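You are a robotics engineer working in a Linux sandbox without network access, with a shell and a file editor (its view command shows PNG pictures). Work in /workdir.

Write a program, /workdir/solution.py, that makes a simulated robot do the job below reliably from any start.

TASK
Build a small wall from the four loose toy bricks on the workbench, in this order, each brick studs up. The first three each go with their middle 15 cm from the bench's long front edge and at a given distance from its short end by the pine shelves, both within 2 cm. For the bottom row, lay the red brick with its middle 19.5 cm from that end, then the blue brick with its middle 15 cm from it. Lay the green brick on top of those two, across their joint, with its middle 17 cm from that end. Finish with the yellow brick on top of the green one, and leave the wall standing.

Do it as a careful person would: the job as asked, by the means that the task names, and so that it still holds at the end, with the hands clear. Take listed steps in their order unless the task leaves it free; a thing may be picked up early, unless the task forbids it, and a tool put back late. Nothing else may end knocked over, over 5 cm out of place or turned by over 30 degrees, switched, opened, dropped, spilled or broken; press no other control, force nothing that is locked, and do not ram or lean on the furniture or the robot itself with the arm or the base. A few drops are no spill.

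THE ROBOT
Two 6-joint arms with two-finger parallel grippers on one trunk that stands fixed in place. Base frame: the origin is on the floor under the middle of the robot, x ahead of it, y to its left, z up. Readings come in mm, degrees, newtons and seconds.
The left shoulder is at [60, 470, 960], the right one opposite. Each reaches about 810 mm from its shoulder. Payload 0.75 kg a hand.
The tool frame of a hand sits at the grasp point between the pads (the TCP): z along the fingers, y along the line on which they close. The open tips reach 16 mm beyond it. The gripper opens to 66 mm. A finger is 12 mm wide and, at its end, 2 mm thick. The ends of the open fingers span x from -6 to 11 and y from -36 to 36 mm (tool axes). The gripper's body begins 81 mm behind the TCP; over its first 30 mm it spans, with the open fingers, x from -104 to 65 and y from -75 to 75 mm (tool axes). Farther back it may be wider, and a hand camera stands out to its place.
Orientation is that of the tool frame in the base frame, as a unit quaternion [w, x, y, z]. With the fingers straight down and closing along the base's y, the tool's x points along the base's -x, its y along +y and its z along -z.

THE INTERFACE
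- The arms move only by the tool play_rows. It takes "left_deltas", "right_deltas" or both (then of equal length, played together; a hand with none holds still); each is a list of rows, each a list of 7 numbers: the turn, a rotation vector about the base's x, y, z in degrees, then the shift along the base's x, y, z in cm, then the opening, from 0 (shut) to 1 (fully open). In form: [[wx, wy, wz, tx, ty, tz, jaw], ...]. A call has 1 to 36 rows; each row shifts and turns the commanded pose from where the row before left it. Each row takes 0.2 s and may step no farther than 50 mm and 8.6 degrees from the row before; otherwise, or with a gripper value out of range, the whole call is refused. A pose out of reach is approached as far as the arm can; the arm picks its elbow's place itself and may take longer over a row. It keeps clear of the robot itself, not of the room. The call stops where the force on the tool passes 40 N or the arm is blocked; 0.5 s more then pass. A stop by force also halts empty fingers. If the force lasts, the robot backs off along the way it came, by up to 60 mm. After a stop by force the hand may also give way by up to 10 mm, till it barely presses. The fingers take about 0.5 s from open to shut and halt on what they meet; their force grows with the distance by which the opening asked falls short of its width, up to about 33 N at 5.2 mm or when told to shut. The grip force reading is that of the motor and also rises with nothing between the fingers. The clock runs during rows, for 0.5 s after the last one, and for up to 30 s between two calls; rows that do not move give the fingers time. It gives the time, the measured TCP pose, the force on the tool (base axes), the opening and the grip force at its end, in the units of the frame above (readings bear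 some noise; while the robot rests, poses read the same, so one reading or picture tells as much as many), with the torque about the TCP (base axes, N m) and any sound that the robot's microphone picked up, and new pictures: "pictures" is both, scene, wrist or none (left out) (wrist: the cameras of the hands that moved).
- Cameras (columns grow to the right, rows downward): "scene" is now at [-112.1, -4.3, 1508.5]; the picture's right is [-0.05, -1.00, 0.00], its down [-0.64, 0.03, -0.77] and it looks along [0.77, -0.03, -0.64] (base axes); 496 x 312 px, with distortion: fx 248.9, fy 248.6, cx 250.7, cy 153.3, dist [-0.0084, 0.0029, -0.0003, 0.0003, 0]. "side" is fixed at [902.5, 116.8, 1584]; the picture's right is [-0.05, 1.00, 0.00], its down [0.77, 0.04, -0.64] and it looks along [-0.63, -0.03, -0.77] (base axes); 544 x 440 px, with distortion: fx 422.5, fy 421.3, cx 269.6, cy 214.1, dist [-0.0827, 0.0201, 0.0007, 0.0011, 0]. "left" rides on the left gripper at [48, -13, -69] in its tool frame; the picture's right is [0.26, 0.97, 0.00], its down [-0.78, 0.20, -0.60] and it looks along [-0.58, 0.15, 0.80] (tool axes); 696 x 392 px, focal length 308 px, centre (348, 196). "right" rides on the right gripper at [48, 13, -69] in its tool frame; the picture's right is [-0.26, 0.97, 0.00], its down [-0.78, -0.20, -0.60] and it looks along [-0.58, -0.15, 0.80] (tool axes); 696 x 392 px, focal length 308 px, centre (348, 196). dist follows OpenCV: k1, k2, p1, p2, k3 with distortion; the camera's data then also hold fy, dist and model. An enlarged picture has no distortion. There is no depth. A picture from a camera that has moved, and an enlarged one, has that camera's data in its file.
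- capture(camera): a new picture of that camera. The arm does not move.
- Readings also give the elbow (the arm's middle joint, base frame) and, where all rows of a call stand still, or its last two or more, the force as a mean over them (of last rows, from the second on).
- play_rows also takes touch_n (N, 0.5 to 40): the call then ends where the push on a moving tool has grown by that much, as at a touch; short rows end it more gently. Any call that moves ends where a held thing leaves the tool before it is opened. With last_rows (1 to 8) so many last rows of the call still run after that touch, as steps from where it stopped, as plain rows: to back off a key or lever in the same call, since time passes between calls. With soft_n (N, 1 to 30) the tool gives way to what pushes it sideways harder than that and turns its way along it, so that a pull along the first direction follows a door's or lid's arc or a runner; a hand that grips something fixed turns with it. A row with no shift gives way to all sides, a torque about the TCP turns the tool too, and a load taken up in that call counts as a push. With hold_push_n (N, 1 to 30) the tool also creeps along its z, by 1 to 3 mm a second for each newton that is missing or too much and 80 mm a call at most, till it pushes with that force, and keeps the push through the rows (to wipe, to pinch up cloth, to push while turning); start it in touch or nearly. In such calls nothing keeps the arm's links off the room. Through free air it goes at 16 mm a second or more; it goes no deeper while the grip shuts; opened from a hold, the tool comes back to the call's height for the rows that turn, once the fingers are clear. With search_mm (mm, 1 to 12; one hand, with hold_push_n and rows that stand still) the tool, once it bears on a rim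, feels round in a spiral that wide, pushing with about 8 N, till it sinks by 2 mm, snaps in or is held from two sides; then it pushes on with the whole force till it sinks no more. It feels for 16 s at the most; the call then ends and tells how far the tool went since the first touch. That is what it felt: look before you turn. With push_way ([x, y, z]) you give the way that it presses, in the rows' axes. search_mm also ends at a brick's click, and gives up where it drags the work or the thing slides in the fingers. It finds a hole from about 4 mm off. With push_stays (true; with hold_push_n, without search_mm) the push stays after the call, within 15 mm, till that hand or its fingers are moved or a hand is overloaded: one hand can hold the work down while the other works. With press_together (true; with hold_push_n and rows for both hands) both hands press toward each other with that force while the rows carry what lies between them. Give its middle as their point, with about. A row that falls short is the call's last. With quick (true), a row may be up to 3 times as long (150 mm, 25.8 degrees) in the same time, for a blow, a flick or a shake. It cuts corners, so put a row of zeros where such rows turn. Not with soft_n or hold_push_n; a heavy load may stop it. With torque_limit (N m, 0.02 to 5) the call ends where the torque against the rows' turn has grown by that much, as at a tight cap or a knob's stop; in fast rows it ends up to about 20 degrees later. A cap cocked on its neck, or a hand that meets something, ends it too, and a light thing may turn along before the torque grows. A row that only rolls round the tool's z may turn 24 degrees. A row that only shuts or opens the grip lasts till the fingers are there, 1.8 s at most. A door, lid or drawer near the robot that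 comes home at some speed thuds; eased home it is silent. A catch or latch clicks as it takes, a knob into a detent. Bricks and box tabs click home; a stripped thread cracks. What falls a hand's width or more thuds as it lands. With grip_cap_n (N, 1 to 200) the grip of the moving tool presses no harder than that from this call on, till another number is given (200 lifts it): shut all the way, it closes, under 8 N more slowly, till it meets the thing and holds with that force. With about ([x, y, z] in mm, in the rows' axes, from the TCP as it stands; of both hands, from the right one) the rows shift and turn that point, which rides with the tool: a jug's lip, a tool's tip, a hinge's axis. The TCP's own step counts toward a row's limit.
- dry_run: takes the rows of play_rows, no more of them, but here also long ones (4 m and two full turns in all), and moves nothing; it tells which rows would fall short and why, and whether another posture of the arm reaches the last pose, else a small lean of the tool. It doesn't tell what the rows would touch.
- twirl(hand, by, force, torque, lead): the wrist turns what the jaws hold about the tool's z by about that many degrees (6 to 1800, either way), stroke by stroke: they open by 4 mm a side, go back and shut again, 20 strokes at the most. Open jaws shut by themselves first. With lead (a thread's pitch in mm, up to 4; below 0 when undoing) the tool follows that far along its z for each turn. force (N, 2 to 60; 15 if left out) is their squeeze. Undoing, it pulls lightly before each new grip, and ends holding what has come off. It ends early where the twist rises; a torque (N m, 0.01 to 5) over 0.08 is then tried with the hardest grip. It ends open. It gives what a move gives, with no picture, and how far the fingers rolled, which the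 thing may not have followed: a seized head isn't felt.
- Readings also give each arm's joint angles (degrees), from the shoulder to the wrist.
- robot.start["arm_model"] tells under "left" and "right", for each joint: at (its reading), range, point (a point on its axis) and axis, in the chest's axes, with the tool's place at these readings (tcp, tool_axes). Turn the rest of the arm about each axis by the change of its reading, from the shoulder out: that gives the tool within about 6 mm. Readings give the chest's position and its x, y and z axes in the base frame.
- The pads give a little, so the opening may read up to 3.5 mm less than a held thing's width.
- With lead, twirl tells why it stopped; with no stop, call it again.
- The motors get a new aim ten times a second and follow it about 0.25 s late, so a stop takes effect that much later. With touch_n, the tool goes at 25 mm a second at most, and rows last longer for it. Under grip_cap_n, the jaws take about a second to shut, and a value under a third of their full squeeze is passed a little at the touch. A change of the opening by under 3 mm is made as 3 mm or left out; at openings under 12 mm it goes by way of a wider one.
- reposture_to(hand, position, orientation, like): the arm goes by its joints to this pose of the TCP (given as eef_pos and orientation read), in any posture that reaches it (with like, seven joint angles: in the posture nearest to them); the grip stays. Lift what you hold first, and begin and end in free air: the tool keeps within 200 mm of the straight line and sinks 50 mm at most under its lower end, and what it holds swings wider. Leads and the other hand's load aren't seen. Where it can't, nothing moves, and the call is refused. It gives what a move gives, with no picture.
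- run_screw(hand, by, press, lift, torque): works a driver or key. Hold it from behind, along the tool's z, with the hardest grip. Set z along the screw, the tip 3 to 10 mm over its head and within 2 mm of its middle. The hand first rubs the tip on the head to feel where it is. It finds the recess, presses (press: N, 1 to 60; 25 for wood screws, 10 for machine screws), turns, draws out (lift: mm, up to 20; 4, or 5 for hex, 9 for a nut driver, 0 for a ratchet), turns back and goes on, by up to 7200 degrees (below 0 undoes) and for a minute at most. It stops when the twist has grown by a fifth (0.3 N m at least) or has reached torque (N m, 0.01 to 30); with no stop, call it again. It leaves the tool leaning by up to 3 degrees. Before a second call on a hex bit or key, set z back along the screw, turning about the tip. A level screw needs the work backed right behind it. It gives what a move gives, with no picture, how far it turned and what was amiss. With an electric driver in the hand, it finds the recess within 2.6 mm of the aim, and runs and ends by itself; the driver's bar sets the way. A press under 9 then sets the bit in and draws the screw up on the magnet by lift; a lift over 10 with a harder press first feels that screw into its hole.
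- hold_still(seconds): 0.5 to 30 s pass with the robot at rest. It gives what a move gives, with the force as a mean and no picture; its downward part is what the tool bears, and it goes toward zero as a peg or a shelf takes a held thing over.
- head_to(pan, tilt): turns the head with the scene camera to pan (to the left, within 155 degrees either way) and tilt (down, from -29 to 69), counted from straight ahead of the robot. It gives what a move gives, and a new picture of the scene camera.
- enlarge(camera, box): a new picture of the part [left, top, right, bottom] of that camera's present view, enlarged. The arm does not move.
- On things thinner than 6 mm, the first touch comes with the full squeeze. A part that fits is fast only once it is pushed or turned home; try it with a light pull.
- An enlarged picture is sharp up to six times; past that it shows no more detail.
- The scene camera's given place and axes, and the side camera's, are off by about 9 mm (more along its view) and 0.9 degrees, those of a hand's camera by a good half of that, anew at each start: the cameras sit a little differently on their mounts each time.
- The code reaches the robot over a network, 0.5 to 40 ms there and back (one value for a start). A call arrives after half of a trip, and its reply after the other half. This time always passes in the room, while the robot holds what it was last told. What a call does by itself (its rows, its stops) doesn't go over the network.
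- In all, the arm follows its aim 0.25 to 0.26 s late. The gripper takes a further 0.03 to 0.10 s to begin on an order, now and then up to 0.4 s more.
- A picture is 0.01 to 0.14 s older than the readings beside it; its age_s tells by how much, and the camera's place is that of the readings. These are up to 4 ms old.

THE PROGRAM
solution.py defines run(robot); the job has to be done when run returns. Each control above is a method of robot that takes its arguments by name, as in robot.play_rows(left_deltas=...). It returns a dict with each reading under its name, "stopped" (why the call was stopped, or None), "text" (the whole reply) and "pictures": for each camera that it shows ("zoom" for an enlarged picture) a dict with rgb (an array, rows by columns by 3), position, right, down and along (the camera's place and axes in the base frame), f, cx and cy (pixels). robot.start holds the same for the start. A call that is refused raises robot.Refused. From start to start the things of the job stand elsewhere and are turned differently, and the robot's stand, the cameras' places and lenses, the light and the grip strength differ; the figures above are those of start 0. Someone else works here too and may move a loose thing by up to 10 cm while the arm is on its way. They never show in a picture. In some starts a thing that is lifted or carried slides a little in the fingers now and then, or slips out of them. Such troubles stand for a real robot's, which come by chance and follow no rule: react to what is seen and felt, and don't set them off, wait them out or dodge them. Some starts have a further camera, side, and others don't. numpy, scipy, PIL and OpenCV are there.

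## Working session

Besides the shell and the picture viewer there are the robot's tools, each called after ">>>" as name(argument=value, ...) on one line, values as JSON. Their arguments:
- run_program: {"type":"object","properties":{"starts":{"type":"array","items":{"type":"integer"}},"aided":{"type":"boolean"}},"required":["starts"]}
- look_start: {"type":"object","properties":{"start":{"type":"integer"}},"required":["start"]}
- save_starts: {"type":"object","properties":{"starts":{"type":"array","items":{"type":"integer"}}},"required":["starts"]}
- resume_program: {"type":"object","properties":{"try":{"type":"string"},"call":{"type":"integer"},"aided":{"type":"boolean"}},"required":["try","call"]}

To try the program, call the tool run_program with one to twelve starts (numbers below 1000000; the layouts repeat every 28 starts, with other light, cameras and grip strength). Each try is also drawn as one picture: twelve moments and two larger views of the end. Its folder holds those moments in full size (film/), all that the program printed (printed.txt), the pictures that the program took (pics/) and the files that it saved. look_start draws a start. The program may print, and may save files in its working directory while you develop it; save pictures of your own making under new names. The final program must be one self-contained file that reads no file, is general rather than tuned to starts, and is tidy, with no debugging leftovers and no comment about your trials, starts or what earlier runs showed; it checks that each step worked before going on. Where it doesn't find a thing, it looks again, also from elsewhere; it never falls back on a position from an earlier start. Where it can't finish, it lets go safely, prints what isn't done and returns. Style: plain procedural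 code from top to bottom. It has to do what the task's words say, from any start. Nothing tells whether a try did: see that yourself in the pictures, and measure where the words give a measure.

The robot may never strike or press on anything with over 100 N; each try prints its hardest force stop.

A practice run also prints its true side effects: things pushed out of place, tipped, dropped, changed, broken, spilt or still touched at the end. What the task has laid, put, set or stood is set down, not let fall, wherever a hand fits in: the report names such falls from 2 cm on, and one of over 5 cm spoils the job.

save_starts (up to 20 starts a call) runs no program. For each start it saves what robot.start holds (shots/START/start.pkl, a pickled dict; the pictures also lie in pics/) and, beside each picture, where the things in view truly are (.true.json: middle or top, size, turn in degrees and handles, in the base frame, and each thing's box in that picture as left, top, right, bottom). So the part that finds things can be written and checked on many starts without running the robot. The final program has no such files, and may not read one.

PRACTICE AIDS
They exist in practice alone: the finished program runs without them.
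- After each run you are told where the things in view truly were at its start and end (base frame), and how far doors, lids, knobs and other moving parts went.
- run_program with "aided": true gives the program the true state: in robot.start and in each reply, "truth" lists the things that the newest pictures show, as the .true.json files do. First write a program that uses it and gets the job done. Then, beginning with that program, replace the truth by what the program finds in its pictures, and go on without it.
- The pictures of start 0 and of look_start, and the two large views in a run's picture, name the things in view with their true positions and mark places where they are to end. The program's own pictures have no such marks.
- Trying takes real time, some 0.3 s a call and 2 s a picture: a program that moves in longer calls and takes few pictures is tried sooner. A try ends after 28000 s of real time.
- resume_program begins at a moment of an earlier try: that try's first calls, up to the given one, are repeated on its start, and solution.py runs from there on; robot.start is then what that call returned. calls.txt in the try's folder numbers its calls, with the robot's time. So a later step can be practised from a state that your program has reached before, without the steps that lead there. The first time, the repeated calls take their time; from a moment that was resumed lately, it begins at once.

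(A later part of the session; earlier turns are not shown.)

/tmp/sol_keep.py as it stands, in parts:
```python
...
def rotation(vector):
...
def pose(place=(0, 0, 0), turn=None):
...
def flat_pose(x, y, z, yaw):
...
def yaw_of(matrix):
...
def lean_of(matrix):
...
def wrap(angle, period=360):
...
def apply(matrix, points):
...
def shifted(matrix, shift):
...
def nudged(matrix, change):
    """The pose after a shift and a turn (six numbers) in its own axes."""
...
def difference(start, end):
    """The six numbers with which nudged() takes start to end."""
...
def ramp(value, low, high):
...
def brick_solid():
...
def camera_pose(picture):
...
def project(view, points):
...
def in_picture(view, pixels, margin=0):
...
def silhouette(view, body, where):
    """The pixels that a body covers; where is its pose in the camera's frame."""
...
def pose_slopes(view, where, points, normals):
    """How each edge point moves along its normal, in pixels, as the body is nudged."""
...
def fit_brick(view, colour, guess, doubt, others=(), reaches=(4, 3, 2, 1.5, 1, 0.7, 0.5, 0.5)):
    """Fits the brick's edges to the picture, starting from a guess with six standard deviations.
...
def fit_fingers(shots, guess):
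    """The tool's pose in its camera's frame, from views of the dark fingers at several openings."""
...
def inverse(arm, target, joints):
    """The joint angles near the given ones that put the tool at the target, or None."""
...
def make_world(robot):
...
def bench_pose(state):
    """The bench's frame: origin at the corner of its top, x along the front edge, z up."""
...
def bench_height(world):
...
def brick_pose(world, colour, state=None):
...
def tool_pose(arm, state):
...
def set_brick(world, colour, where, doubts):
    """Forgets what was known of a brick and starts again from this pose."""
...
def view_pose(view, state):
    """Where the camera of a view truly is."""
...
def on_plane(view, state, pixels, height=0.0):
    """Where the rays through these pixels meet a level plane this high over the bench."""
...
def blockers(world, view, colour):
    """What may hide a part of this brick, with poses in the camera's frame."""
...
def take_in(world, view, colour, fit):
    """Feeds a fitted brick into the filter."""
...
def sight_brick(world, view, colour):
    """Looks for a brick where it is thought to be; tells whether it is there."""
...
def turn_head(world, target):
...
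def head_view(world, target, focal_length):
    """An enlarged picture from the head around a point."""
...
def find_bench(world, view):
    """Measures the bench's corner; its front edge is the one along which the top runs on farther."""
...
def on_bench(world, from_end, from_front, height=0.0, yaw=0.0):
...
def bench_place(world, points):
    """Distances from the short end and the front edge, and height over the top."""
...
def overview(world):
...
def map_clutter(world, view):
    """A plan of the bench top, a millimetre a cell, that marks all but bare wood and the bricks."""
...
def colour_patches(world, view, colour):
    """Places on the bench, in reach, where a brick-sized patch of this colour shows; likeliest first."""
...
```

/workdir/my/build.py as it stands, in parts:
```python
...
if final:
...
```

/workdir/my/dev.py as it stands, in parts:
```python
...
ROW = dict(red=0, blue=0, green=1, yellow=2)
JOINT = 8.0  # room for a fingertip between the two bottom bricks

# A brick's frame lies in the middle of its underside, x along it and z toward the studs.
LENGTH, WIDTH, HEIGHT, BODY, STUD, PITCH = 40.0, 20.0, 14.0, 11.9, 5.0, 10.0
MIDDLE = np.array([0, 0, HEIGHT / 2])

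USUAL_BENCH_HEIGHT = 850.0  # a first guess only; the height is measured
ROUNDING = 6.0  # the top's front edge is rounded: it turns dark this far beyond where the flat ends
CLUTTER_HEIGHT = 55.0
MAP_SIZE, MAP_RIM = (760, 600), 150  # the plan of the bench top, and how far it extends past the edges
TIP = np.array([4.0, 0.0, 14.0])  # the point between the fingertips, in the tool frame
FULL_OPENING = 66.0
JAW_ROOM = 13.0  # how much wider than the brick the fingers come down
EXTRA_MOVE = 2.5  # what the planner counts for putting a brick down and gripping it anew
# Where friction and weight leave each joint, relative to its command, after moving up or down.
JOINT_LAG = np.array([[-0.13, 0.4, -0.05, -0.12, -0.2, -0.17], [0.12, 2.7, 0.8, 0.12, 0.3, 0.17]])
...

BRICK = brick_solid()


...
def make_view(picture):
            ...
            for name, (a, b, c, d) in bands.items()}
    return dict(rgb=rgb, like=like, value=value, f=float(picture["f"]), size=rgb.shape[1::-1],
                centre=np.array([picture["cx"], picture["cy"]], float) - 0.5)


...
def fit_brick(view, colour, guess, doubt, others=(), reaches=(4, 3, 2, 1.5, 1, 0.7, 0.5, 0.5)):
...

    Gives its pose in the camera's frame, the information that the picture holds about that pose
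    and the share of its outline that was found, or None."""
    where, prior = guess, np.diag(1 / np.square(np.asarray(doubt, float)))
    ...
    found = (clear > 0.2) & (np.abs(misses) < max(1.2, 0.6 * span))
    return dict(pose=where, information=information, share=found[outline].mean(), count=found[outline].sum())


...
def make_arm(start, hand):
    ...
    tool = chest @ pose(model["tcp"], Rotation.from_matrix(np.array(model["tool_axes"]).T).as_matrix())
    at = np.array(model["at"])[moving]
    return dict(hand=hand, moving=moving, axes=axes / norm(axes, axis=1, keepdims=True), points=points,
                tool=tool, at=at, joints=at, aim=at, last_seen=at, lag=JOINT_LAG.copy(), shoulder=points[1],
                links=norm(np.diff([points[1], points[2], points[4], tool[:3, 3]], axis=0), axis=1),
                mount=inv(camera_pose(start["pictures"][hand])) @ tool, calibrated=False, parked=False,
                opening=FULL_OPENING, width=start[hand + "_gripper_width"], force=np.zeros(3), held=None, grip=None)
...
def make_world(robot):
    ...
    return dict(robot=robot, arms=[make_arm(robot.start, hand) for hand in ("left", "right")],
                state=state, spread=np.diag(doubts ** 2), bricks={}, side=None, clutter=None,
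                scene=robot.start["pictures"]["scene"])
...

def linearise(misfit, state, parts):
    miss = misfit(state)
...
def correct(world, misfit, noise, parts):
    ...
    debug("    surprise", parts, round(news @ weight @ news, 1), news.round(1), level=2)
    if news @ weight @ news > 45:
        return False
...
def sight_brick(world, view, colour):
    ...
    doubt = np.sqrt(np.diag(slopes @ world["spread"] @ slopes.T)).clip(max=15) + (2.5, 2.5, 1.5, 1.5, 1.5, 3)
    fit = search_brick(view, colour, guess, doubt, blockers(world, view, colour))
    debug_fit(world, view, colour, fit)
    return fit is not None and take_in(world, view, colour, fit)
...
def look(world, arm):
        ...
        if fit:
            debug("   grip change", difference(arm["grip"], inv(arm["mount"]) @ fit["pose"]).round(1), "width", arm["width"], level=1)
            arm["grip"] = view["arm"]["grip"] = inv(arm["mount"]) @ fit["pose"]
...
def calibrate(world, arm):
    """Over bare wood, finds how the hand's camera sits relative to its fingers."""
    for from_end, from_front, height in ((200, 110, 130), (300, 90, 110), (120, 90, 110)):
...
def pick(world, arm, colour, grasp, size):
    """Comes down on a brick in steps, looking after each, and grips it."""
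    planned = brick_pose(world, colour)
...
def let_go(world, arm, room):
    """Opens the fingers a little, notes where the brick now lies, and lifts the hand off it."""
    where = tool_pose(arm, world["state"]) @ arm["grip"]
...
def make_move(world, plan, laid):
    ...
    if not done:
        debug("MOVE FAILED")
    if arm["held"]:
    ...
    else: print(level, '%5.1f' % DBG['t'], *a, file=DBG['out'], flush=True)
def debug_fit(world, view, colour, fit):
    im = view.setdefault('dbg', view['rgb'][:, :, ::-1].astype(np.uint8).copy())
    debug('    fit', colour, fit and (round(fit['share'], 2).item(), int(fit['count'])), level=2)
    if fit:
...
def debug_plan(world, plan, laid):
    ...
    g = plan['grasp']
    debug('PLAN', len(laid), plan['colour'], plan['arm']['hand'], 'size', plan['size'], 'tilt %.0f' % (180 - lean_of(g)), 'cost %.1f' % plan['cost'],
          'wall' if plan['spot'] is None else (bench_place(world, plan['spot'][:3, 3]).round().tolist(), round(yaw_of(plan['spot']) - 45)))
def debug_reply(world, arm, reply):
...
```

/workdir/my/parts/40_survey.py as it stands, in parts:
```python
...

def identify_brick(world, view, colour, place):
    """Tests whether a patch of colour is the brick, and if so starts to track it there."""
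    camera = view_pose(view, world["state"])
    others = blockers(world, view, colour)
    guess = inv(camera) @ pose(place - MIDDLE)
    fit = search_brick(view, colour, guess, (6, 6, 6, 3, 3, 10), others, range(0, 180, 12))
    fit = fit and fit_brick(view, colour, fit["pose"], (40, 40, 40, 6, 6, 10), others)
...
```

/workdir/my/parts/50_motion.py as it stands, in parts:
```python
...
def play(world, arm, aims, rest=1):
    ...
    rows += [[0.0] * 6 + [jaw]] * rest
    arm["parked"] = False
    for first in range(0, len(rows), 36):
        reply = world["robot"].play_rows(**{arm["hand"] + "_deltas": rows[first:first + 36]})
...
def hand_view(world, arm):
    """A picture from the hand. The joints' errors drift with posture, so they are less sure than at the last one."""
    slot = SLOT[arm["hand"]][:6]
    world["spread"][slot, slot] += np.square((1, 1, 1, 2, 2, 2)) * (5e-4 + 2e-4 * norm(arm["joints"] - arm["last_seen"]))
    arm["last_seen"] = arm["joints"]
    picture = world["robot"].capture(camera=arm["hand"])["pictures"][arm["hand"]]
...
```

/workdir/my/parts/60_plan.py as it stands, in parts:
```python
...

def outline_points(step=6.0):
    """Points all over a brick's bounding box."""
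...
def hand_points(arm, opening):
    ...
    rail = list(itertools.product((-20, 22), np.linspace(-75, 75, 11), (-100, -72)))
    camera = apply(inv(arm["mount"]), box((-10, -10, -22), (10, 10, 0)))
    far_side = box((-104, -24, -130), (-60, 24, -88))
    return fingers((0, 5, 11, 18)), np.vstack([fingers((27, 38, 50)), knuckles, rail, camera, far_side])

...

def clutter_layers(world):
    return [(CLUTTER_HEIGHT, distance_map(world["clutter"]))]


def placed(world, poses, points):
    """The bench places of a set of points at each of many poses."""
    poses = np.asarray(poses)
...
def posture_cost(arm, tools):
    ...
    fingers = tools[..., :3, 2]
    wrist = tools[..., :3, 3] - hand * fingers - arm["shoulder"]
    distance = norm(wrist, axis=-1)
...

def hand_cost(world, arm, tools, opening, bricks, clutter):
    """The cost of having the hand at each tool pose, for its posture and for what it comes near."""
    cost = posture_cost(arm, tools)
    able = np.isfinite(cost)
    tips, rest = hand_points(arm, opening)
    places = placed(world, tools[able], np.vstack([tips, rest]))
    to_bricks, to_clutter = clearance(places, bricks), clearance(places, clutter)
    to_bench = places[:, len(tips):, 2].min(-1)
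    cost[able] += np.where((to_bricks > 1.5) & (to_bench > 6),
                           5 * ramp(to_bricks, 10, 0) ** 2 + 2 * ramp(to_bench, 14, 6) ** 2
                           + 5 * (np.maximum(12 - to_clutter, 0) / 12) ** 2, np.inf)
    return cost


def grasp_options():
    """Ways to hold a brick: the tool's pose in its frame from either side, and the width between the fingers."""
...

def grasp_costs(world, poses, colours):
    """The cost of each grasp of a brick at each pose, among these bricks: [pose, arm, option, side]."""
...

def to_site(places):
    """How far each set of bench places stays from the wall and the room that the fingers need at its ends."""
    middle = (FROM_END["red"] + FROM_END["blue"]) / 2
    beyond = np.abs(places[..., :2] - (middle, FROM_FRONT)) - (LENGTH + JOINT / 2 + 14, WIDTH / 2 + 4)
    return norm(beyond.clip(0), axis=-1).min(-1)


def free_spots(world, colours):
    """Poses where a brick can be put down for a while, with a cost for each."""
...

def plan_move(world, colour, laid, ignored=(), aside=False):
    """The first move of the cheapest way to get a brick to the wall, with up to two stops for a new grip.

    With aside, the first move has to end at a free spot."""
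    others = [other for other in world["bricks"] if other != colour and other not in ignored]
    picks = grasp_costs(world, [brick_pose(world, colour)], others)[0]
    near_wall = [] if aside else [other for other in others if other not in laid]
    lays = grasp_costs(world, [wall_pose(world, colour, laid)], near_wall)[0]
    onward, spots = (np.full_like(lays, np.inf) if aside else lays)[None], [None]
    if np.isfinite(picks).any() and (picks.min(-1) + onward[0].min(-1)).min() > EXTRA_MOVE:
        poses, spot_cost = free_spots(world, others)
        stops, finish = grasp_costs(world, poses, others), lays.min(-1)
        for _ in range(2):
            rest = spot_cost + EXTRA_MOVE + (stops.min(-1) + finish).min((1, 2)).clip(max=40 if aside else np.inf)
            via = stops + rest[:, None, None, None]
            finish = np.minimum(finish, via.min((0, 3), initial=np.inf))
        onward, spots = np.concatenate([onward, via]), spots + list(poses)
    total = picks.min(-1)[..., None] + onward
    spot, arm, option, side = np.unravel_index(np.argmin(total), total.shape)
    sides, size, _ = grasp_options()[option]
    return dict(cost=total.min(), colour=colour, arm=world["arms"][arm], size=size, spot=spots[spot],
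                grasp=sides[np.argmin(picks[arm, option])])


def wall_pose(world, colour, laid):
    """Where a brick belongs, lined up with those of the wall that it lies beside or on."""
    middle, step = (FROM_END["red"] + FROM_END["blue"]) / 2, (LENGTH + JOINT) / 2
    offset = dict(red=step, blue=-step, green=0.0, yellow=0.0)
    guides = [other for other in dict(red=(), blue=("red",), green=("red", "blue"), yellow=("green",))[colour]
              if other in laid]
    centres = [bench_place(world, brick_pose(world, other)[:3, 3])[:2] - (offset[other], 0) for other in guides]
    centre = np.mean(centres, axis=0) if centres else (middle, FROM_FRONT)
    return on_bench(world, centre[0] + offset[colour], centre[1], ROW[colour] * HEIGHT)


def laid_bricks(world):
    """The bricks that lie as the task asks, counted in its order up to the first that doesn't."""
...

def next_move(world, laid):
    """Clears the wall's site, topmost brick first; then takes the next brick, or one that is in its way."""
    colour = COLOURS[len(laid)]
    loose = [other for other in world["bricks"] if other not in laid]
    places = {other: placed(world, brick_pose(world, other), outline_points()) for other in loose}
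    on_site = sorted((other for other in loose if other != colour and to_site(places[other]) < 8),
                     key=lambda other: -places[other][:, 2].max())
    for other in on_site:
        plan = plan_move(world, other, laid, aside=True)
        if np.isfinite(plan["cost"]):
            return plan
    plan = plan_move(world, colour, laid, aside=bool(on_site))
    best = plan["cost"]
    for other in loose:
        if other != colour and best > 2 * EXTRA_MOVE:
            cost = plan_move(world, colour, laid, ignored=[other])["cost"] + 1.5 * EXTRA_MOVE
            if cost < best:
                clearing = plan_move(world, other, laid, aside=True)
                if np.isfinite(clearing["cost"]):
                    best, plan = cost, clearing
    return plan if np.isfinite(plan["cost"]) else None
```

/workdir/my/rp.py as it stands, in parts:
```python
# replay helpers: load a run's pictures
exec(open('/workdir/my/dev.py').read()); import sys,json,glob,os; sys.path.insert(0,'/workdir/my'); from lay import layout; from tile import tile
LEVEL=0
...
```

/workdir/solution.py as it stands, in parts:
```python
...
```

```bash
cd /workdir && cp -r my/parts my/parts_v1 && cat > /tmp/e.py <<'E'
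import sys; sys.path.insert(0,'/workdir/my'); from ed import *
# ---- constants
sub('JOINT = 8.0  # room for a fingertip between the two bottom bricks\n','')
sub('MIDDLE = np.array([0, 0, HEIGHT / 2])\n','''MIDDLE = np.array([0, 0, HEIGHT / 2])
# Turns that put a brick on each of its faces, studs up first, and turns of a brick that leans on something.
FACES = ((0, 0, 0), (90, 0, 0), (-90, 0, 0), (180, 0, 0), (0, 90, 0), (0, -90, 0))
LEANS = ((30, 0, 0), (-30, 0, 0), (60, 0, 0), (-60, 0, 0), (0, 25, 0), (0, -25, 0))
''')
sub('CLUTTER_HEIGHT = 55.0\n','''CLUTTER_HEIGHT = 55.0
SHELF_SETBACK = 350  # past the short end, the hand stays nearer to the front than this, clear of the shelves
''')
sub('EXTRA_MOVE = 2.5','FINGER_ROOM = 8.0  # how much wider the joint is left while a finger is in it\nEXTRA_MOVE = 2.5')
# ---- geometry
sub('''BRICK = brick_solid()
''','''def brick_points(step=6.0):
    """Points all over a brick's bounding box."""
    spans = ((-LENGTH / 2, LENGTH / 2), (-WIDTH / 2, WIDTH / 2), (0, HEIGHT))
    return np.array(list(itertools.product(*(np.linspace(a, b, int((b - a) / step) + 1) for a, b in spans))))


def lowest(where):
    return apply(where, brick_points(HEIGHT))[:, 2].min()


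def resting(turn):
    """The pose of a brick so turned, with its middle over the origin and its lowest corner at height zero."""
    turned = pose(turn=rotation(turn)) @ pose(-MIDDLE)
    return shifted(turned, (0, 0, -lowest(turned)))


def face_of(where):
    """The one of FACES that a brick most nearly lies on."""
    return max(FACES, key=lambda face: where[2, :3] @ rotation(face)[2])


def laid_flat(where, height):
    """The nearest pose in which a brick lies on a face at this height."""
    rest = resting(face_of(where))
    return flat_pose(*apply(where, MIDDLE)[:2], height, yaw_of(where @ inv(rest))) @ rest


BRICK = brick_solid()
''')
swap('outline_points','')
# ---- vision
sub('''    return dict(rgb=rgb, like=like''','''    coolness = (rgb[..., 2] - rgb[..., 0]) / (rgb[..., 2] + rgb[..., 0] + 10)  # in warm light, shaded blue is black
    like["blue"] = np.maximum(like["blue"], 0.45 * ramp(coolness, -0.15, -0.03) * ramp(value, 0.35, 0.25))
    return dict(rgb=rgb, like=like''')
sub('''    Gives its pose in the camera's frame, the information that the picture holds about that pose
    and the share of its outline that was found, or None."""''','''    Gives its pose in the camera's frame, the information that the picture holds about that pose,
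    how much of its outline was found, and a score for all its edges, those of the studs too; or None."""''')
sub('''    return dict(pose=where, information=information, share=found[outline].mean(), count=found[outline].sum())''',
'''    return dict(pose=where, information=information, share=found[outline].mean(), count=found[outline].sum(),
                score=np.sum(clear * ramp(np.abs(misses), 1.6, 0.6) - 0.25))''')
swap('search_brick','''
def search_brick(view, colour, guesses, doubt, others):
    """Slides the silhouettes of some guesses with a common middle over the picture, then fits the best one."""
    middle = apply(guesses[0], MIDDLE)
    if middle[2] < 30 or not in_picture(view, project(view, middle), -40):
        return None
    free = np.ones(view["size"][::-1], np.float32)
    for other, place in others:
        if norm(apply(place, other["corners"].mean((0, 1)))) < norm(middle):
            free[silhouette(view, other, place) > 0] = 0
    scale = view["f"] / middle[2]
    half, reach = int(36 * scale), int(3 * max(doubt[:3]) * scale) + 2
    corner = np.round(project(view, middle)) - half
    size = (2 * (half + reach),) * 2
    cut = np.c_[np.eye(2), reach - corner]
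    like, free = (cv2.warpAffine(image, cut, size) for image in (view["like"][colour] * free, free))
    window = dict(view, centre=view["centre"] - corner, size=(2 * half, 2 * half))
    best = (0.08, None, None)
    for guess in guesses:
        inner = silhouette(window, BRICK, guess).astype(np.float32)
        wider = cv2.dilate(inner, np.ones((2 * int(4 * scale) + 1,) * 2, np.uint8))
        score = (cv2.matchTemplate(like, 3 * inner - wider, cv2.TM_CCORR)
                 - cv2.matchTemplate(free, inner, cv2.TM_CCORR)) / max(inner.sum(), 1)
        _, top, _, spot = cv2.minMaxLoc(score)
        if top > best[0]:
            best = (top, guess, project(view, middle) + np.array(spot) - reach)
    _, where, target = best
    if where is None:
        return None
    spread = np.diag(np.r_[np.square(doubt[:3]), 0, 0, 0])
    for _ in range(3):
        slopes = pose_slopes(view, where, np.array([MIDDLE, MIDDLE]), np.eye(2))
        miss = target - project(view, apply(where, MIDDLE))
        where = nudged(where, spread @ slopes.T @ solve(slopes @ spread @ slopes.T, miss))
    return fit_brick(view, colour, where, doubt, others)


def best_fit(fits):
    """The best of those fits that found most of the brick's outline, or None."""
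    good = [fit for fit in fits if fit and fit["share"] > 0.6 and fit["count"] >= 12]
    return max(good, key=lambda fit: fit["score"], default=None)
''')
# ---- state
sub('bricks={}, side=None, clutter=None,','bricks={}, side=None, clutter=None, failures=[],')
sub("news > 45","news > 30")
sub('''def linearise(''','''def loosen(world, part, doubts):
    """Makes the first few numbers of a part of the state less sure."""
    slot = SLOT[part][:len(doubts)]
    world["spread"][slot, slot] += np.square(doubts)


def linearise(''')
sub('''    fit = search_brick(view, colour, guess, doubt, blockers(world, view, colour))
''','''    others = blockers(world, view, colour)
    fit = best_fit([search_brick(view, colour, [guess], doubt, others)])
''')
# ---- survey
swap('identify_brick','''
def rows_at(world, colour, place):
    """The rows in which a brick could rest with its middle over a place: on the bench or on another brick."""
    under = [brick_pose(world, other) for other in world["bricks"] if other != colour]
    return {0} | {round((lowest(where) - bench_height(world)) / HEIGHT) + 1 for where in under
                  if norm(apply(where, brick_points())[:, :2] - place[:2], axis=1).min() < 8}


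def recognise(world, view, colour, place):
    """The best fit of a brick, lying in any way, to a patch of colour seen at a place; with its row."""
    back, others = inv(view_pose(view, world["state"])), blockers(world, view, colour)
    pixel, fits = project(view, apply(back, place)), []
    for row, turn in itertools.product(range(4), FACES + LEANS):
        rest = shifted(resting(turn), (0, 0, row * HEIGHT))
        middle = on_plane(view, world["state"], pixel, apply(rest, MIDDLE)[2])
        if row in rows_at(world, colour, middle):
            guesses = [back @ flat_pose(*middle[:2], bench_height(world), yaw) @ rest for yaw in range(0, 180, 12)]
            fit = search_brick(view, colour, guesses, (6, 6, 6, 6, 6, 6), others)
            fit = fit and fit_brick(view, colour, fit["pose"], (40, 40, 40, 8, 8, 8), others)
            fits.append(fit and dict(fit, row=row, score=fit["score"] * (1.15 if turn == FACES[0] else 1)))
    return best_fit(fits)


def start_tracking(world, view, colour, fit):
    """Enters a newly found brick in the filter: lying flat in a row if the picture allows it, else as seen."""
    where = view_pose(view, world["state"]) @ fit["pose"]
    middle, pixel = apply(where, MIDDLE), project(view, apply(fit["pose"], MIDDLE))
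    for row in [fit["row"]] + sorted(rows_at(world, colour, middle) - {fit["row"]}) + [fit["row"]]:
        lowered = shifted(where, on_plane(view, world["state"], pixel, row * HEIGHT + middle[2] - lowest(where)) - middle)
        set_brick(world, colour, laid_flat(lowered, lowest(lowered)), (100, 100, 0.1, 0.1, 0.1, 30))
        if take_in(world, view, colour, fit):
            return
    set_brick(world, colour, lowered, (100, 100, 5, 20, 20, 30))
    take_in(world, view, colour, fit)


def find_brick(world, view, colour):
    """Searches a whole view for a brick, with close-ups where it is the head's; tells whether it was found."""
    for place in colour_patches(world, view, colour):
        close = view if view["arm"] else head_view(world, place, 1500)
        fit = recognise(world, close, colour, place)
        debug_fit(world, close, colour, fit, "recognise")
        if fit and fit["share"] > 0.7 and fit["count"] >= 25 and fit["score"] > 15:
            start_tracking(world, close, colour, fit)
            return True
    return False


def is_covered(world, colour):
    """Whether another brick lies on this one."""
    offsets = [apply(brick_pose(world, other), MIDDLE) - apply(brick_pose(world, colour), MIDDLE) for other in world["bricks"]]
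    return any(offset[2] > HEIGHT / 2 and norm(offset[:2]) < LENGTH - 5 for offset in offsets)
''')
swap('survey','''
def survey(world):
    """Checks every brick with the head, finds those that are not where they were, and maps the clutter."""
    view = overview(world)
    for colour in COLOURS:
        known = colour in world["bricks"]
        if known and sight_brick(world, head_view(world, brick_pose(world, colour)[:3, 3], 1500), colour):
            continue
        if not find_brick(world, view, colour) and known and not is_covered(world, colour):
            del world["bricks"][colour]
    world["clutter"] = map_clutter(world, view)
    debug_survey(world, view)
''')
sub('''    slot = SLOT[arm["hand"]][:6]
    world["spread"][slot, slot] += np.square((1, 1, 1, 2, 2, 2)) * (5e-4 + 2e-4 * norm(arm["joints"] - arm["last_seen"]))
''','''    drift = np.sqrt(5e-4 + 2e-4 * norm(arm["joints"] - arm["last_seen"]))
    loosen(world, arm["hand"], drift * np.array([1, 1, 1, 2, 2, 2]))
''')
# ---- planning
sub('''    far_side = box((-104, -24, -130), (-60, 24, -88))
    return fingers((0, 5, 11, 18)), np.vstack([fingers((27, 38, 50)), knuckles, rail, camera, far_side])''','''    far_side, wrist = box((-104, -24, -130), (-60, 24, -88)), box((-35, -35, -230), (35, 35, -160))
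    return fingers((0, 5, 11, 18)), np.vstack([fingers((27, 38, 50)), knuckles, rail, camera, far_side, wrist])''')
sub('''camera = apply(inv(arm["mount"]), box((-10, -10, -22), (10, 10, 0)))''','''camera = apply(inv(arm["given_mount"]), box((-9, -9, -18), (9, 9, 0)))''')
sub('''                mount=inv(camera_pose(start["pictures"][hand])) @ tool, calibrated''','''                mount=mount, given_mount=mount, calibrated''')
sub('''    at = np.array(model["at"])[moving]
''','''    at, mount = np.array(model["at"])[moving], inv(camera_pose(start["pictures"][hand])) @ tool
''')
swap('clutter_layers','''
def clutter_layers(world):
    shelves = np.zeros(MAP_SIZE, np.uint8)
    shelves[:MAP_RIM, MAP_RIM + SHELF_SETBACK:] = 1
    return [(CLUTTER_HEIGHT, distance_map(world["clutter"])), (1000.0, distance_map(shelves))]
''')
swap('hand_cost','''
def hand_cost(world, arm, tools, opening, bricks, clutter):
    """The cost of having the hand at each tool pose, for its posture and for what it comes near."""
    cost = posture_cost(arm, tools)
    able = np.isfinite(cost)
    tips, rest = hand_points(arm, opening)
    places = placed(world, tools[able], np.vstack([tips, rest]))
    to_bricks, to_clutter = clearance(places, bricks), clearance(places, clutter)
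    to_bench = places[:, len(tips):, 2].min(-1)
    cost[able] += np.where((to_bricks > 1.5) & (to_clutter > -8) & (to_bench > 4) & (places[..., 2].min(-1) > 0),
                           5 * ramp(to_bricks, 10, 0) ** 2 + 3 * ramp(to_bench, 14, 4) ** 2
                           + 5 * (np.maximum(12 - to_clutter, 0) / 12) ** 2, np.inf)
    return cost
''')
swap('grasp_options','''
def grasp_options(face):
    """Ways to hold a brick that lies on a face.

    Each has the tool's pose in the brick's frame, twice as the brick's ends are alike, the width
    between the fingers, and a cost for gripping off the middle to reach farther."""
    options, upright = [], face == FACES[0]
    for heading in (0, 90) if upright else (0, 90, 180, 270):
        depth, size, tall = np.abs(rotation((0, 0, heading)) @ rotation(face)).round() @ (LENGTH, WIDTH, HEIGHT)
        slides = (0, 0.2, 0.33) if upright else (0, 0.2) if size > HEIGHT else ()
        for tilt, slide in itertools.product(range(0 if upright else -35, 56, 5), slides):
            tip = (-slide * depth, 0, tall - 9.5 + 5 * np.sin(np.radians(abs(tilt))))
            tool = inv(resting(face)) @ flat_pose(0, 0, 0, heading) @ pointing(tip, 0, tilt)
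            options.append(dict(tools=np.array([tool, flat_pose(0, 0, 0, 180) @ tool]), size=size, cost=14 * slide ** 2))
    return options
''')
swap('grasp_costs','''
def grasp_costs(world, options, poses, colours, room=JAW_ROOM):
    """The cost of each grasp of a brick at each pose, among these bricks: [pose, arm, option, end]."""
    bricks, clutter, poses = brick_layers(world, colours), clutter_layers(world), np.array(poses)[:, None]
    return np.array([[option["cost"] + hand_cost(world, arm, poses @ option["tools"], option["size"] + room, bricks, clutter)
                      for option in options] for arm in world["arms"]]).transpose(2, 0, 1, 3)


def pick_costs(world, colour, options, others):
    """The cost of each way to pick a brick up: [skew, arm, option, end]. Ways that failed cost more."""
    where = brick_pose(world, colour)
    costs = np.array([grasp_costs(world, options, [where @ skewed(where, skew)], others, JAW_ROOM + abs(skew) / 3)[0]
                      + abs(skew) / 4 for skew in SKEWS])
    for failed in world["failures"]:
        alike = [failed["colour"] == colour and min(norm(difference(failed["grasp"], tool)[3:]) for tool in option["tools"]) < 12
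                 for option in options]
        costs[:, [arm is failed["arm"] for arm in world["arms"]].index(True), alike] += 0.7
    return costs


def skewed(where, skew):
    """The turn of a brick about the vertical through its middle, in its own frame."""
    return pose(MIDDLE, rotation(skew * where[2, :3])) @ pose(-MIDDLE)
''')
sub('EXTRA_MOVE = 2.5','SKEWS = (0, -10, 10, -20, 20)  # at the limit of reach the fingers may come askew and turn the brick as they shut\nEXTRA_MOVE = 2.5')
swap('to_site','''
def to_site(places):
    """How far each set of bench places stays from the wall and the room that the fingers need at its ends."""
    low = (FROM_END["blue"] - LENGTH / 2 - FINGER_ROOM - 16, FROM_FRONT - WIDTH / 2 - 4)
    high = (FROM_END["red"] + LENGTH / 2 + 14, FROM_FRONT + WIDTH / 2 + 4)
    return norm(places[..., :2] - places[..., :2].clip(low, high), axis=-1).min(-1)
''')
swap('free_spots','''
def free_spots(world, colours, turn):
    """Poses where a brick so turned can be put down for a while, with a cost for each."""
    grid = itertools.product(range(50, 420, 30), range(45, 230, 25), range(0, 360 if any(turn) else 180, 30))
    poses = np.array([on_bench(world, from_end, from_front, 0, yaw) for from_end, from_front, yaw in grid]) @ resting(turn)
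    places = placed(world, poses, brick_points(10))
    to_edge, to_wall = places[..., :2].min((-1, -2)), to_site(places)
    to_things = clearance(places, brick_layers(world, colours) + clutter_layers(world))
    cost = ramp(to_edge, 50, 20) + ramp(to_wall, 70, 20) + 2 * ramp(to_things, 50, 15) ** 2
    good = (to_edge > 20) & (to_wall > 20) & (to_things > 15)
    return poses[good], cost[good]


def righting_spots(world, colours, face):
    """Free spots with a tipped brick rolled on toward studs up, fully or far enough to settle there."""
    axis, poses, costs = np.array(face) / norm(face), [], []
    for angle in (90, -90, 100, -100, 110, -110) if norm(face) > 90 else (0, 15, 30):
        spots, cost = free_spots(world, colours, angle * axis)
        poses.append(spots)
        costs.append(cost + abs(angle) % 90 / 10)
    return np.concatenate(poses), np.concatenate(costs)
''')
swap('plan_move','''
def plan_move(world, colour, laid, ignored=(), aside=False):
    """The first move of the cheapest way to get a brick to the wall, with up to two stops for a new grip.

    For a tipped brick the aim is to right it. With aside, the first move has to end at a free spot."""
    others = [other for other in world["bricks"] if other != colour and other not in ignored]
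    where = brick_pose(world, colour)
    face = face_of(where)
    options = grasp_options(face)
    picks = pick_costs(world, colour, options, others)
    if face == FACES[0]:
        near_wall = [] if aside else [other for other in others if other not in laid]
        spots, ends = [None], grasp_costs(world, options, [wall_pose(world, colour, laid)], near_wall)
        onward = ends + (np.inf if aside else 0)
    else:
        spots, cost = righting_spots(world, others, face)
        onward = ends = grasp_costs(world, options, spots, others) + cost[:, None, None, None]
    pick, finish = picks.min((0, 3))[..., None], ends.min((0, 3), initial=np.inf)
    if np.isfinite(pick).any() and (pick + onward).min(initial=np.inf) > EXTRA_MOVE:
        poses, cost = free_spots(world, others, face)
        stops = grasp_costs(world, options, poses, others)
        for _ in range(2):
            via = stops + (cost + EXTRA_MOVE + (stops.min(-1) + finish).min((1, 2)).clip(max=40))[:, None, None, None]
            finish = np.minimum(finish, via.min((0, 3), initial=np.inf))
        onward, spots = np.concatenate([onward, via]), list(spots) + list(poses)
    total = pick + onward
    if not np.isfinite(total).any():
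        return dict(cost=np.inf)
    spot, arm, option, _ = np.unravel_index(np.argmin(total), total.shape)
    skew, end = divmod(np.argmin(picks[:, arm, option]), 2)
    return dict(cost=total.min(), colour=colour, arm=world["arms"][arm], spot=spots[spot], size=options[option]["size"],
                room=JAW_ROOM + abs(SKEWS[skew]) / 3, grasp=skewed(where, SKEWS[skew]) @ options[option]["tools"][end])
''')
swap('wall_pose','''
def wall_pose(world, colour, laid):
    """Where a brick belongs, lined up with those of the wall that it lies beside or on."""
    places = {other: bench_place(world, brick_pose(world, other)[:3, 3])[:2] for other in laid}
    under = [place for other, place in places.items() if ROW[other] == ROW[colour] - 1]
    place = np.mean(under, axis=0) if under else np.array([FROM_END[colour], FROM_FRONT])
    if colour == "blue" and laid:
        place = (min(place[0], place[0] + places["red"][0] - FROM_END["red"]), places["red"][1])
    return on_bench(world, *place, ROW[colour] * HEIGHT)
''')
swap('laid_bricks','''
def laid_bricks(world, before):
    """The bricks that lie as the task asks, in its order; those that did so before get a little more leeway."""
    laid = []
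    for colour in COLOURS:
        if colour not in world["bricks"]:
            break
        where, leeway = brick_pose(world, colour), 1.3 if colour in before else 1.0
        off = inv(wall_pose(world, colour, laid)) @ where
        asked = norm(bench_place(world, where[:3, 3])[:2] - (FROM_END[colour], FROM_FRONT)) * (colour != "yellow")
        errors = (asked, *off[:3, 3], lean_of(off), wrap(yaw_of(off), 180))
        if np.any(np.abs(errors) > leeway * np.array([11.5, 11.5 if colour == "blue" else 7, 5, 4, 6, 10])):
            break
        laid.append(colour)
    return laid
''')
swap('next_move','''
def next_move(world, laid):
    """Clears the wall's site; then takes the next brick, or one that is in its way. None if nothing can be done."""
    colour = COLOURS[len(laid)]
    loose = [other for other in world["bricks"] if other not in laid and other != colour]
    on_site = [other for other in loose if to_site(placed(world, brick_pose(world, other), brick_points())) < 8]
    wanted = [other for other in on_site + [colour] if not is_covered(world, other)] or loose
    for brick in wanted:
        plan = plan_move(world, brick, laid, aside=bool(on_site) or brick != colour)
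        best = plan["cost"]
        for other in loose + [colour]:
            if other != brick and best > 3 * EXTRA_MOVE and not is_covered(world, other):
                cost = plan_move(world, brick, laid, [other], bool(on_site))["cost"] + 1.5 * EXTRA_MOVE
                clearing = plan_move(world, other, laid, aside=True) if cost < best else dict(cost=np.inf)
                if np.isfinite(clearing["cost"]):
                    best, plan = cost, clearing
        if np.isfinite(best):
            return plan
    return None
''')
s=open('/workdir/my/parts/60_plan.py').read().replace('outline_points','brick_points'); open('/workdir/my/parts/60_plan.py','w').write(s)
E
python3 /tmp/e.py && cat > my/parts/70_task.py <<'E'

# ---------------------------------------------------------------- picking and laying

def is_holding(arm):
    return arm["width"] > HEIGHT / 2


def route(world, arm, target):
    """Poses that lead up, across and down to a target, no higher than the things on the way call for."""
    layers = brick_layers(world, world["bricks"]) + clutter_layers(world)
    points = np.vstack(hand_points(arm, max(arm["width"], arm["opening"])))
    heights, room = (40, 55, 70, 85), 20
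    if arm["held"]:
        points, heights, room = np.vstack([points, apply(arm["grip"], brick_points())]), (14, 25, 32, 39), 11
    start = tool_pose(arm, world["state"])
    halfway = (apply(start, TIP) + apply(target, TIP)) / 2
    distance = min(norm((halfway - arm["shoulder"])[:2]), 640)
    detours = [[]] + [[toward(world, arm, halfway, distance - nearer, 0, 22)] for nearer in (0, 50)]
    routes = []
    for height, detour in itertools.product(heights, detours):
        stops = [shifted(tool, (0, 0, max(height - placed(world, tool, points)[:, 2].min(), 0)))
                 for tool in [start] + detour + [target]]
        way = np.array([tool for a, b in zip(stops, stops[1:]) for tool in between(a, b, 8)])
        places = placed(world, way, points)
        too_near = (room - np.minimum(clearance(places, layers), places[..., 2].min(-1))).clip(0)
        cost = height / 20 + len(detour) + 0.05 * np.sum(too_near ** 2) + np.isinf(posture_cost(arm, way)).sum()
        routes.append((cost, stops + [target]))
    return min(routes, key=lambda choice: choice[0])[1]


def travel(world, arm, target):
    """Goes to a pose; tells whether it got there, with what it holds."""
    for _ in range(3):
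        if move(world, arm, route(world, arm, target), 12 if arm["held"] else 20):
            return True
        if arm["held"] and not is_holding(arm):
            break
    return False


def rise(world, arm, height):
    return move(world, arm, [shifted(tool_pose(arm, world["state"]), (0, 0, height))], 4)


def park(world, arm):
    if not travel(world, arm, rest_pose(world, arm)):
        rise(world, arm, 80)
        command_joints(world, arm, arm["rest"])


def sight_grip(world, view, arm):
    """Measures how the held brick sits in the fingers, where it may have slid or turned."""
    others, fit = blockers(world, view, arm["held"]), None
    turns = [(0, 0, 0)] + [angle * np.array([0, 1, 0]) for angle in (12, -12, 25, -25, 40, -40)]
    turns += [angle * tool_pose(arm, world["state"])[2, :3] for angle in (15, -15)]
    for turn in turns:
        guess = arm["mount"] @ pose(TIP, rotation(turn)) @ pose(-TIP) @ arm["grip"]
        fit = best_fit([fit, search_brick(view, arm["held"], [guess], (3, 3, 3, 8, 8, 8), others)])
    debug_fit(world, view, arm["held"], fit, "held")
    if fit:
        debug("   grip change", difference(arm["grip"], inv(arm["mount"]) @ fit["pose"]).round(1), "width", arm["width"], level=int(norm(difference(arm["grip"], inv(arm["mount"]) @ fit["pose"])) < 3))
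        arm["grip"] = view["arm"]["grip"] = inv(arm["mount"]) @ fit["pose"]
    return fit is not None


def look(world, arm):
    """Takes a picture with the hand and learns from it; gives the bricks that it shows."""
    view, seen = hand_view(world, arm), []
    if arm["held"] and is_holding(arm) and sight_grip(world, view, arm):
        seen.append(arm["held"])
    eye = view_pose(view, world["state"])[:3, 3]
    for colour in sorted(world["bricks"], key=lambda colour: -norm(brick_pose(world, colour)[:3, 3] - eye)):
        if sight_brick(world, view, colour):
            seen.append(colour)
    for colour in COLOURS:
        if colour not in seen and colour != arm["held"] and find_brick(world, view, colour):
            seen.append(colour)
            debug("REFOUND", colour, bench_place(world, brick_pose(world, colour)[:3, 3]), round(lean_of(brick_pose(world, colour))))
    debug_view(world, view)
    return seen


def hover(world, arm, from_end, from_front, height):
    """Holds the hand so that its camera sees the fingers against a place on the bench."""
    target = on_bench(world, from_end, from_front)[:3, 3]
    distance = min(norm((target - arm["shoulder"])[:2]) - height - 40, 570)
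    return travel(world, arm, toward(world, arm, target, distance, height, 10))


def calibrate(world, arm):
    """Over bare wood, finds how the hand's camera sits relative to its fingers."""
    for place in ((200, 110, 130), (300, 90, 110), (120, 90, 110), (380, 150, 90)):
        if not hover(world, arm, *place):
            continue
        shots = []
        for opening in (24, 45, FULL_OPENING):
            set_jaws(world, arm, opening)
            shots.append((hand_view(world, arm), arm["width"]))
        mount = fit_fingers(shots, arm["given_mount"])
        debug("mount", arm["hand"], None if mount is None else difference(arm["given_mount"], mount).round(1))
        if mount is not None:
            arm["mount"], arm["calibrated"] = mount, True
            look(world, arm)
            return


def seek(world, colour):
    """Looks for a missing brick farther along the bench with the head, then from each hand."""
    for place in ((480, 130), (250, 330), (50, 60), (200, 130)):
        target = on_bench(world, *place)[:3, 3]
        turn_head(world, target)
        if colour not in world["bricks"]:
            find_brick(world, head_view(world, target, 800), colour)
    for arm in world["arms"]:
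        if colour in world["bricks"]:
            break
        if not arm["calibrated"]:
            calibrate(world, arm)
        for place in ((180, 200), (340, 200), (60, 200), (200, 60)):
            if colour not in world["bricks"] and hover(world, arm, *place, 90):
                look(world, arm)
        park(world, arm)


def is_clear(world, arm, tool, opening, colours):
    """Whether the hand, with what it holds, would stay off these bricks at a pose."""
    points = hand_points(arm, opening) + ((apply(arm["grip"], brick_points()),) if arm["held"] else ())
    return clearance(placed(world, tool, np.vstack(points)), brick_layers(world, colours)) > 0


def pick(world, arm, plan):
    """Comes down on a brick in steps, looking after each, and grips it."""
    colour, size = plan["colour"], plan["size"]
    planned = brick_pose(world, colour) @ plan["grasp"]
    others = [other for other in world["bricks"] if other != colour]
    arm["opening"] = FULL_OPENING
    if not travel(world, arm, shifted(planned @ pose((0, 0, -25)), (0, 0, 28))):
        return False
    seen = look(world, arm)
    set_jaws(world, arm, size + plan["room"])
    for height, slack in ((18, (2, 3)), (0, (1.5, 1.0))):
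        for tries_left in range(3, -1, -1):
            grasp = brick_pose(world, colour) @ plan["grasp"]
            if colour not in seen or norm(difference(planned, grasp)) > 20 or not is_clear(world, arm, grasp, arm["opening"], others):
                debug("PICK: seen", colour in seen, difference(planned, grasp))
                return False
            debug("  pick", height, tip_error(world, arm, shifted(grasp, (0, 0, height))).round(1), level=1)
            if is_at(world, arm, shifted(grasp, (0, 0, height)), np.add(slack, 0.6 if tries_left else 2)):
                break
            if not tries_left or not settle(world, arm, shifted(grasp, (0, 0, height)), slack):
                return False
            seen = look(world, arm)
    set_jaws(world, arm, 0)
    debug("  gripped", arm["width"])
    if not -5 < arm["width"] - size < 5:
        set_jaws(world, arm, size + plan["room"])
        return False
    arm["held"], arm["grip"] = colour, inv(tool_pose(arm, world["state"])) @ brick_pose(world, colour)
    del world["bricks"][colour]
    return rise(world, arm, 10) and colour in look(world, arm)


def holding_at(world, arm, poses, extra_cost, colours):
    """The one of these poses, either end first, at which the held brick is best put down; or None.

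    Where it has turned in the fingers, it may be put down on an edge, to settle as they open."""
    pitches = np.array([0, -7, 7, -14, 14])
    grips = np.array([pose(TIP, rotation((0, pitch, 0))) @ pose(-TIP) @ arm["grip"] for pitch in pitches])
    ends = np.array([np.eye(4), flat_pose(0, 0, 0, 180)])
    tools = np.array(poses)[:, None, None] @ ends[:, None] @ inv(grips)
    costs = hand_cost(world, arm, tools, arm["width"] + 6, brick_layers(world, colours), clutter_layers(world))
    costs += np.reshape(extra_cost, (-1, 1, 1)) + np.abs(pitches) / 3
    if not np.isfinite(costs).any():
        return None
    choice, end, pitch = np.unravel_index(np.argmin(costs), costs.shape)
    where = tools[choice, end, pitch] @ arm["grip"]
    return shifted(where, (0, 0, lowest(poses[choice]) - lowest(where)))


def touch_down(world, arm, height):
    """Lowers the held brick in small steps to a height, or until it meets something; tells whether it is down."""
    start = tool_pose(arm, world["state"])
    for lowered in np.arange(1.5, lowest(start @ arm["grip"]) - height + 6, 1.5):
        aim = arm["aim"]
        if not move(world, arm, [shifted(start, (0, 0, -lowered))], 20, learn=False):
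            break
        tool = tool_pose(arm, world["state"])
        behind, gap = tool[2, 3] - start[2, 3] + lowered, lowest(tool @ arm["grip"]) - height
        debug("   down", lowered, "behind", round(behind, 1), "gap", round(gap, 1), arm["force"], level=1)
        if behind > (2 if gap < 2 else 5):
            play(world, arm, [aim])
            break
        if gap < 0:
            break
    return lowest(tool_pose(arm, world["state"]) @ arm["grip"]) - height < 3.5


def let_go(world, arm):
    """Opens the fingers a little, notes where the brick now lies, and lifts the hand off it."""
    where = tool_pose(arm, world["state"]) @ arm["grip"]
    for colour in world["bricks"]:
        if norm(brick_pose(world, colour)[:3, 3] - where[:3, 3]) < 2 * LENGTH:
            loosen(world, colour, (1.5, 1.5, 0, 0, 0, 2))
    row = round((lowest(where) - bench_height(world)) / HEIGHT)
    set_brick(world, arm["held"], laid_flat(where, bench_height(world) + row * HEIGHT), (2, 2, 0.2, 0.3, 0.3, 4))
    arm["held"] = None
    set_jaws(world, arm, arm["width"] + 7)
    rise(world, arm, 22)
    look(world, arm)


def lay(world, arm, goal, colours):
    """Carries the held brick to goal(), lines it up by sight, clear of these bricks, sets it down and lets go."""
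    colour, where = arm["held"], holding_at(world, arm, [goal()], 0, colours)
    if where is None:
        debug("LAY: no pose")
        return False
    manner = inv(goal()) @ where
    if not travel(world, arm, shifted(where @ inv(arm["grip"]), (0, 0, 12))):
        return False
    for tries in range(7):
        if colour not in look(world, arm):
            debug("LAY: not seen")
            return False
        tool = goal() @ manner @ inv(arm["grip"])
        if not is_clear(world, arm, tool, arm["width"], colours):
            debug("LAY: not clear")
            return False
        debug("  lay", tip_error(world, arm, tool).round(1), level=1)
        if is_at(world, arm, shifted(tool, (0, 0, 4.5)), (1.4 + 0.2 * tries, 2.5)):
            if not touch_down(world, arm, lowest(goal())) or not is_holding(arm):
                debug("LAY: not down")
                return False
            debug("  down at", difference(goal() @ manner, tool_pose(arm, world["state"]) @ arm["grip"]).round(1))
            let_go(world, arm)
            return True
        lined_up = is_at(world, arm, tool, (4, np.inf))
        settle(world, arm, shifted(tool, (0, 0, 4.5 if lined_up else 12)), (1.1, 2) if lined_up else (2.5, 3), 4)
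    return False


def put_aside(world, arm):
    """Sets the held brick down at a free spot nearby or, failing that, right under the hand."""
    held = tool_pose(arm, world["state"]) @ arm["grip"]
    spots, cost = free_spots(world, world["bricks"], face_of(held))
    spot = holding_at(world, arm, spots, cost + norm(spots[:, :3, 3] - held[:3, 3], axis=1) / 60, world["bricks"])
    if spot is not None:
        travel(world, arm, shifted(spot @ inv(arm["grip"]), (0, 0, 10)))
    if is_holding(arm):
        touch_down(world, arm, bench_height(world))
        let_go(world, arm)


def close_joint(world, arm, laid):
    """Slides the blue brick on to its place with the shut fingers, as they hold it no more."""
    def pusher(where, gap):
        end = bench_place(world, where[:3, 3]) - (LENGTH / 2 + SHUT_FINGER + gap, 0, 0)
        return pose(on_bench(world, end[0], end[1], 7)[:3, 3], turn) @ pose(-TIP)

    turn = tool_pose(arm, world["state"])[:3, :3]
    behind = pusher(brick_pose(world, "blue"), 5)
    if not is_clear(world, arm, behind, 6, [other for other in world["bricks"] if other != "blue"]):
        return
    set_jaws(world, arm, 0)
    if not settle(world, arm, shifted(behind, (0, 0, 18)), (2, 3)) or "blue" not in look(world, arm):
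        return
    if settle(world, arm, pusher(brick_pose(world, "blue"), 5), (2, 1.5), 4):
        loosen(world, "blue", (8, 8, 0, 0, 0, 5))
        move(world, arm, [pusher(wall_pose(world, "blue", laid), 0)], 1.5)
        debug("  pushed", tip_error(world, arm, pusher(wall_pose(world, "blue", laid), 0)))
        move(world, arm, [pusher(wall_pose(world, "blue", laid), 5)], 2)


def make_move(world, plan, laid):
    """Picks a brick up and lays it at the wall or at a free spot; tells whether all went as planned."""
    arm, colour = plan["arm"], plan["colour"]
    to_wall = plan["spot"] is None
    finger_in_joint = to_wall and colour == "blue" and plan["size"] == LENGTH
    others = [other for other in world["bricks"] if other != colour and not (to_wall and other in laid)]
    spot = None if to_wall else inv(bench_pose(world["state"])) @ plan["spot"]

    def goal():
        if to_wall:
            return wall_pose(world, colour, laid) @ pose((-FINGER_ROOM * finger_in_joint, 0, 0))
        return bench_pose(world["state"]) @ spot

    done = pick(world, arm, plan) and lay(world, arm, goal, others)
    debug("MOVE FAILED", arm["held"], arm["width"], level=3 * done)
    if arm["held"] and is_holding(arm):
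        put_aside(world, arm)
    arm["held"] = None
    if done and finger_in_joint:
        close_joint(world, arm, laid)
    return done


# ---------------------------------------------------------------- the job

def locate_bench(world):
    """Draws both arms in and looks around until the bench's corner is measured."""
    for arm in world["arms"]:
        arm["rest"] = inverse(arm, rest_pose(world, arm), arm["joints"])
        if not command_joints(world, arm, arm["rest"]):
            follow(world, arm, np.linspace(arm["joints"], arm["rest"], 15))
    for ahead, left in ((480, 50), (400, -100), (400, 200), (650, 0), (550, -250), (550, 300)):
        target = (ahead, left, bench_height(world))
        turn_head(world, target)
        if find_bench(world, head_view(world, target, 480)):
            return True
    return False


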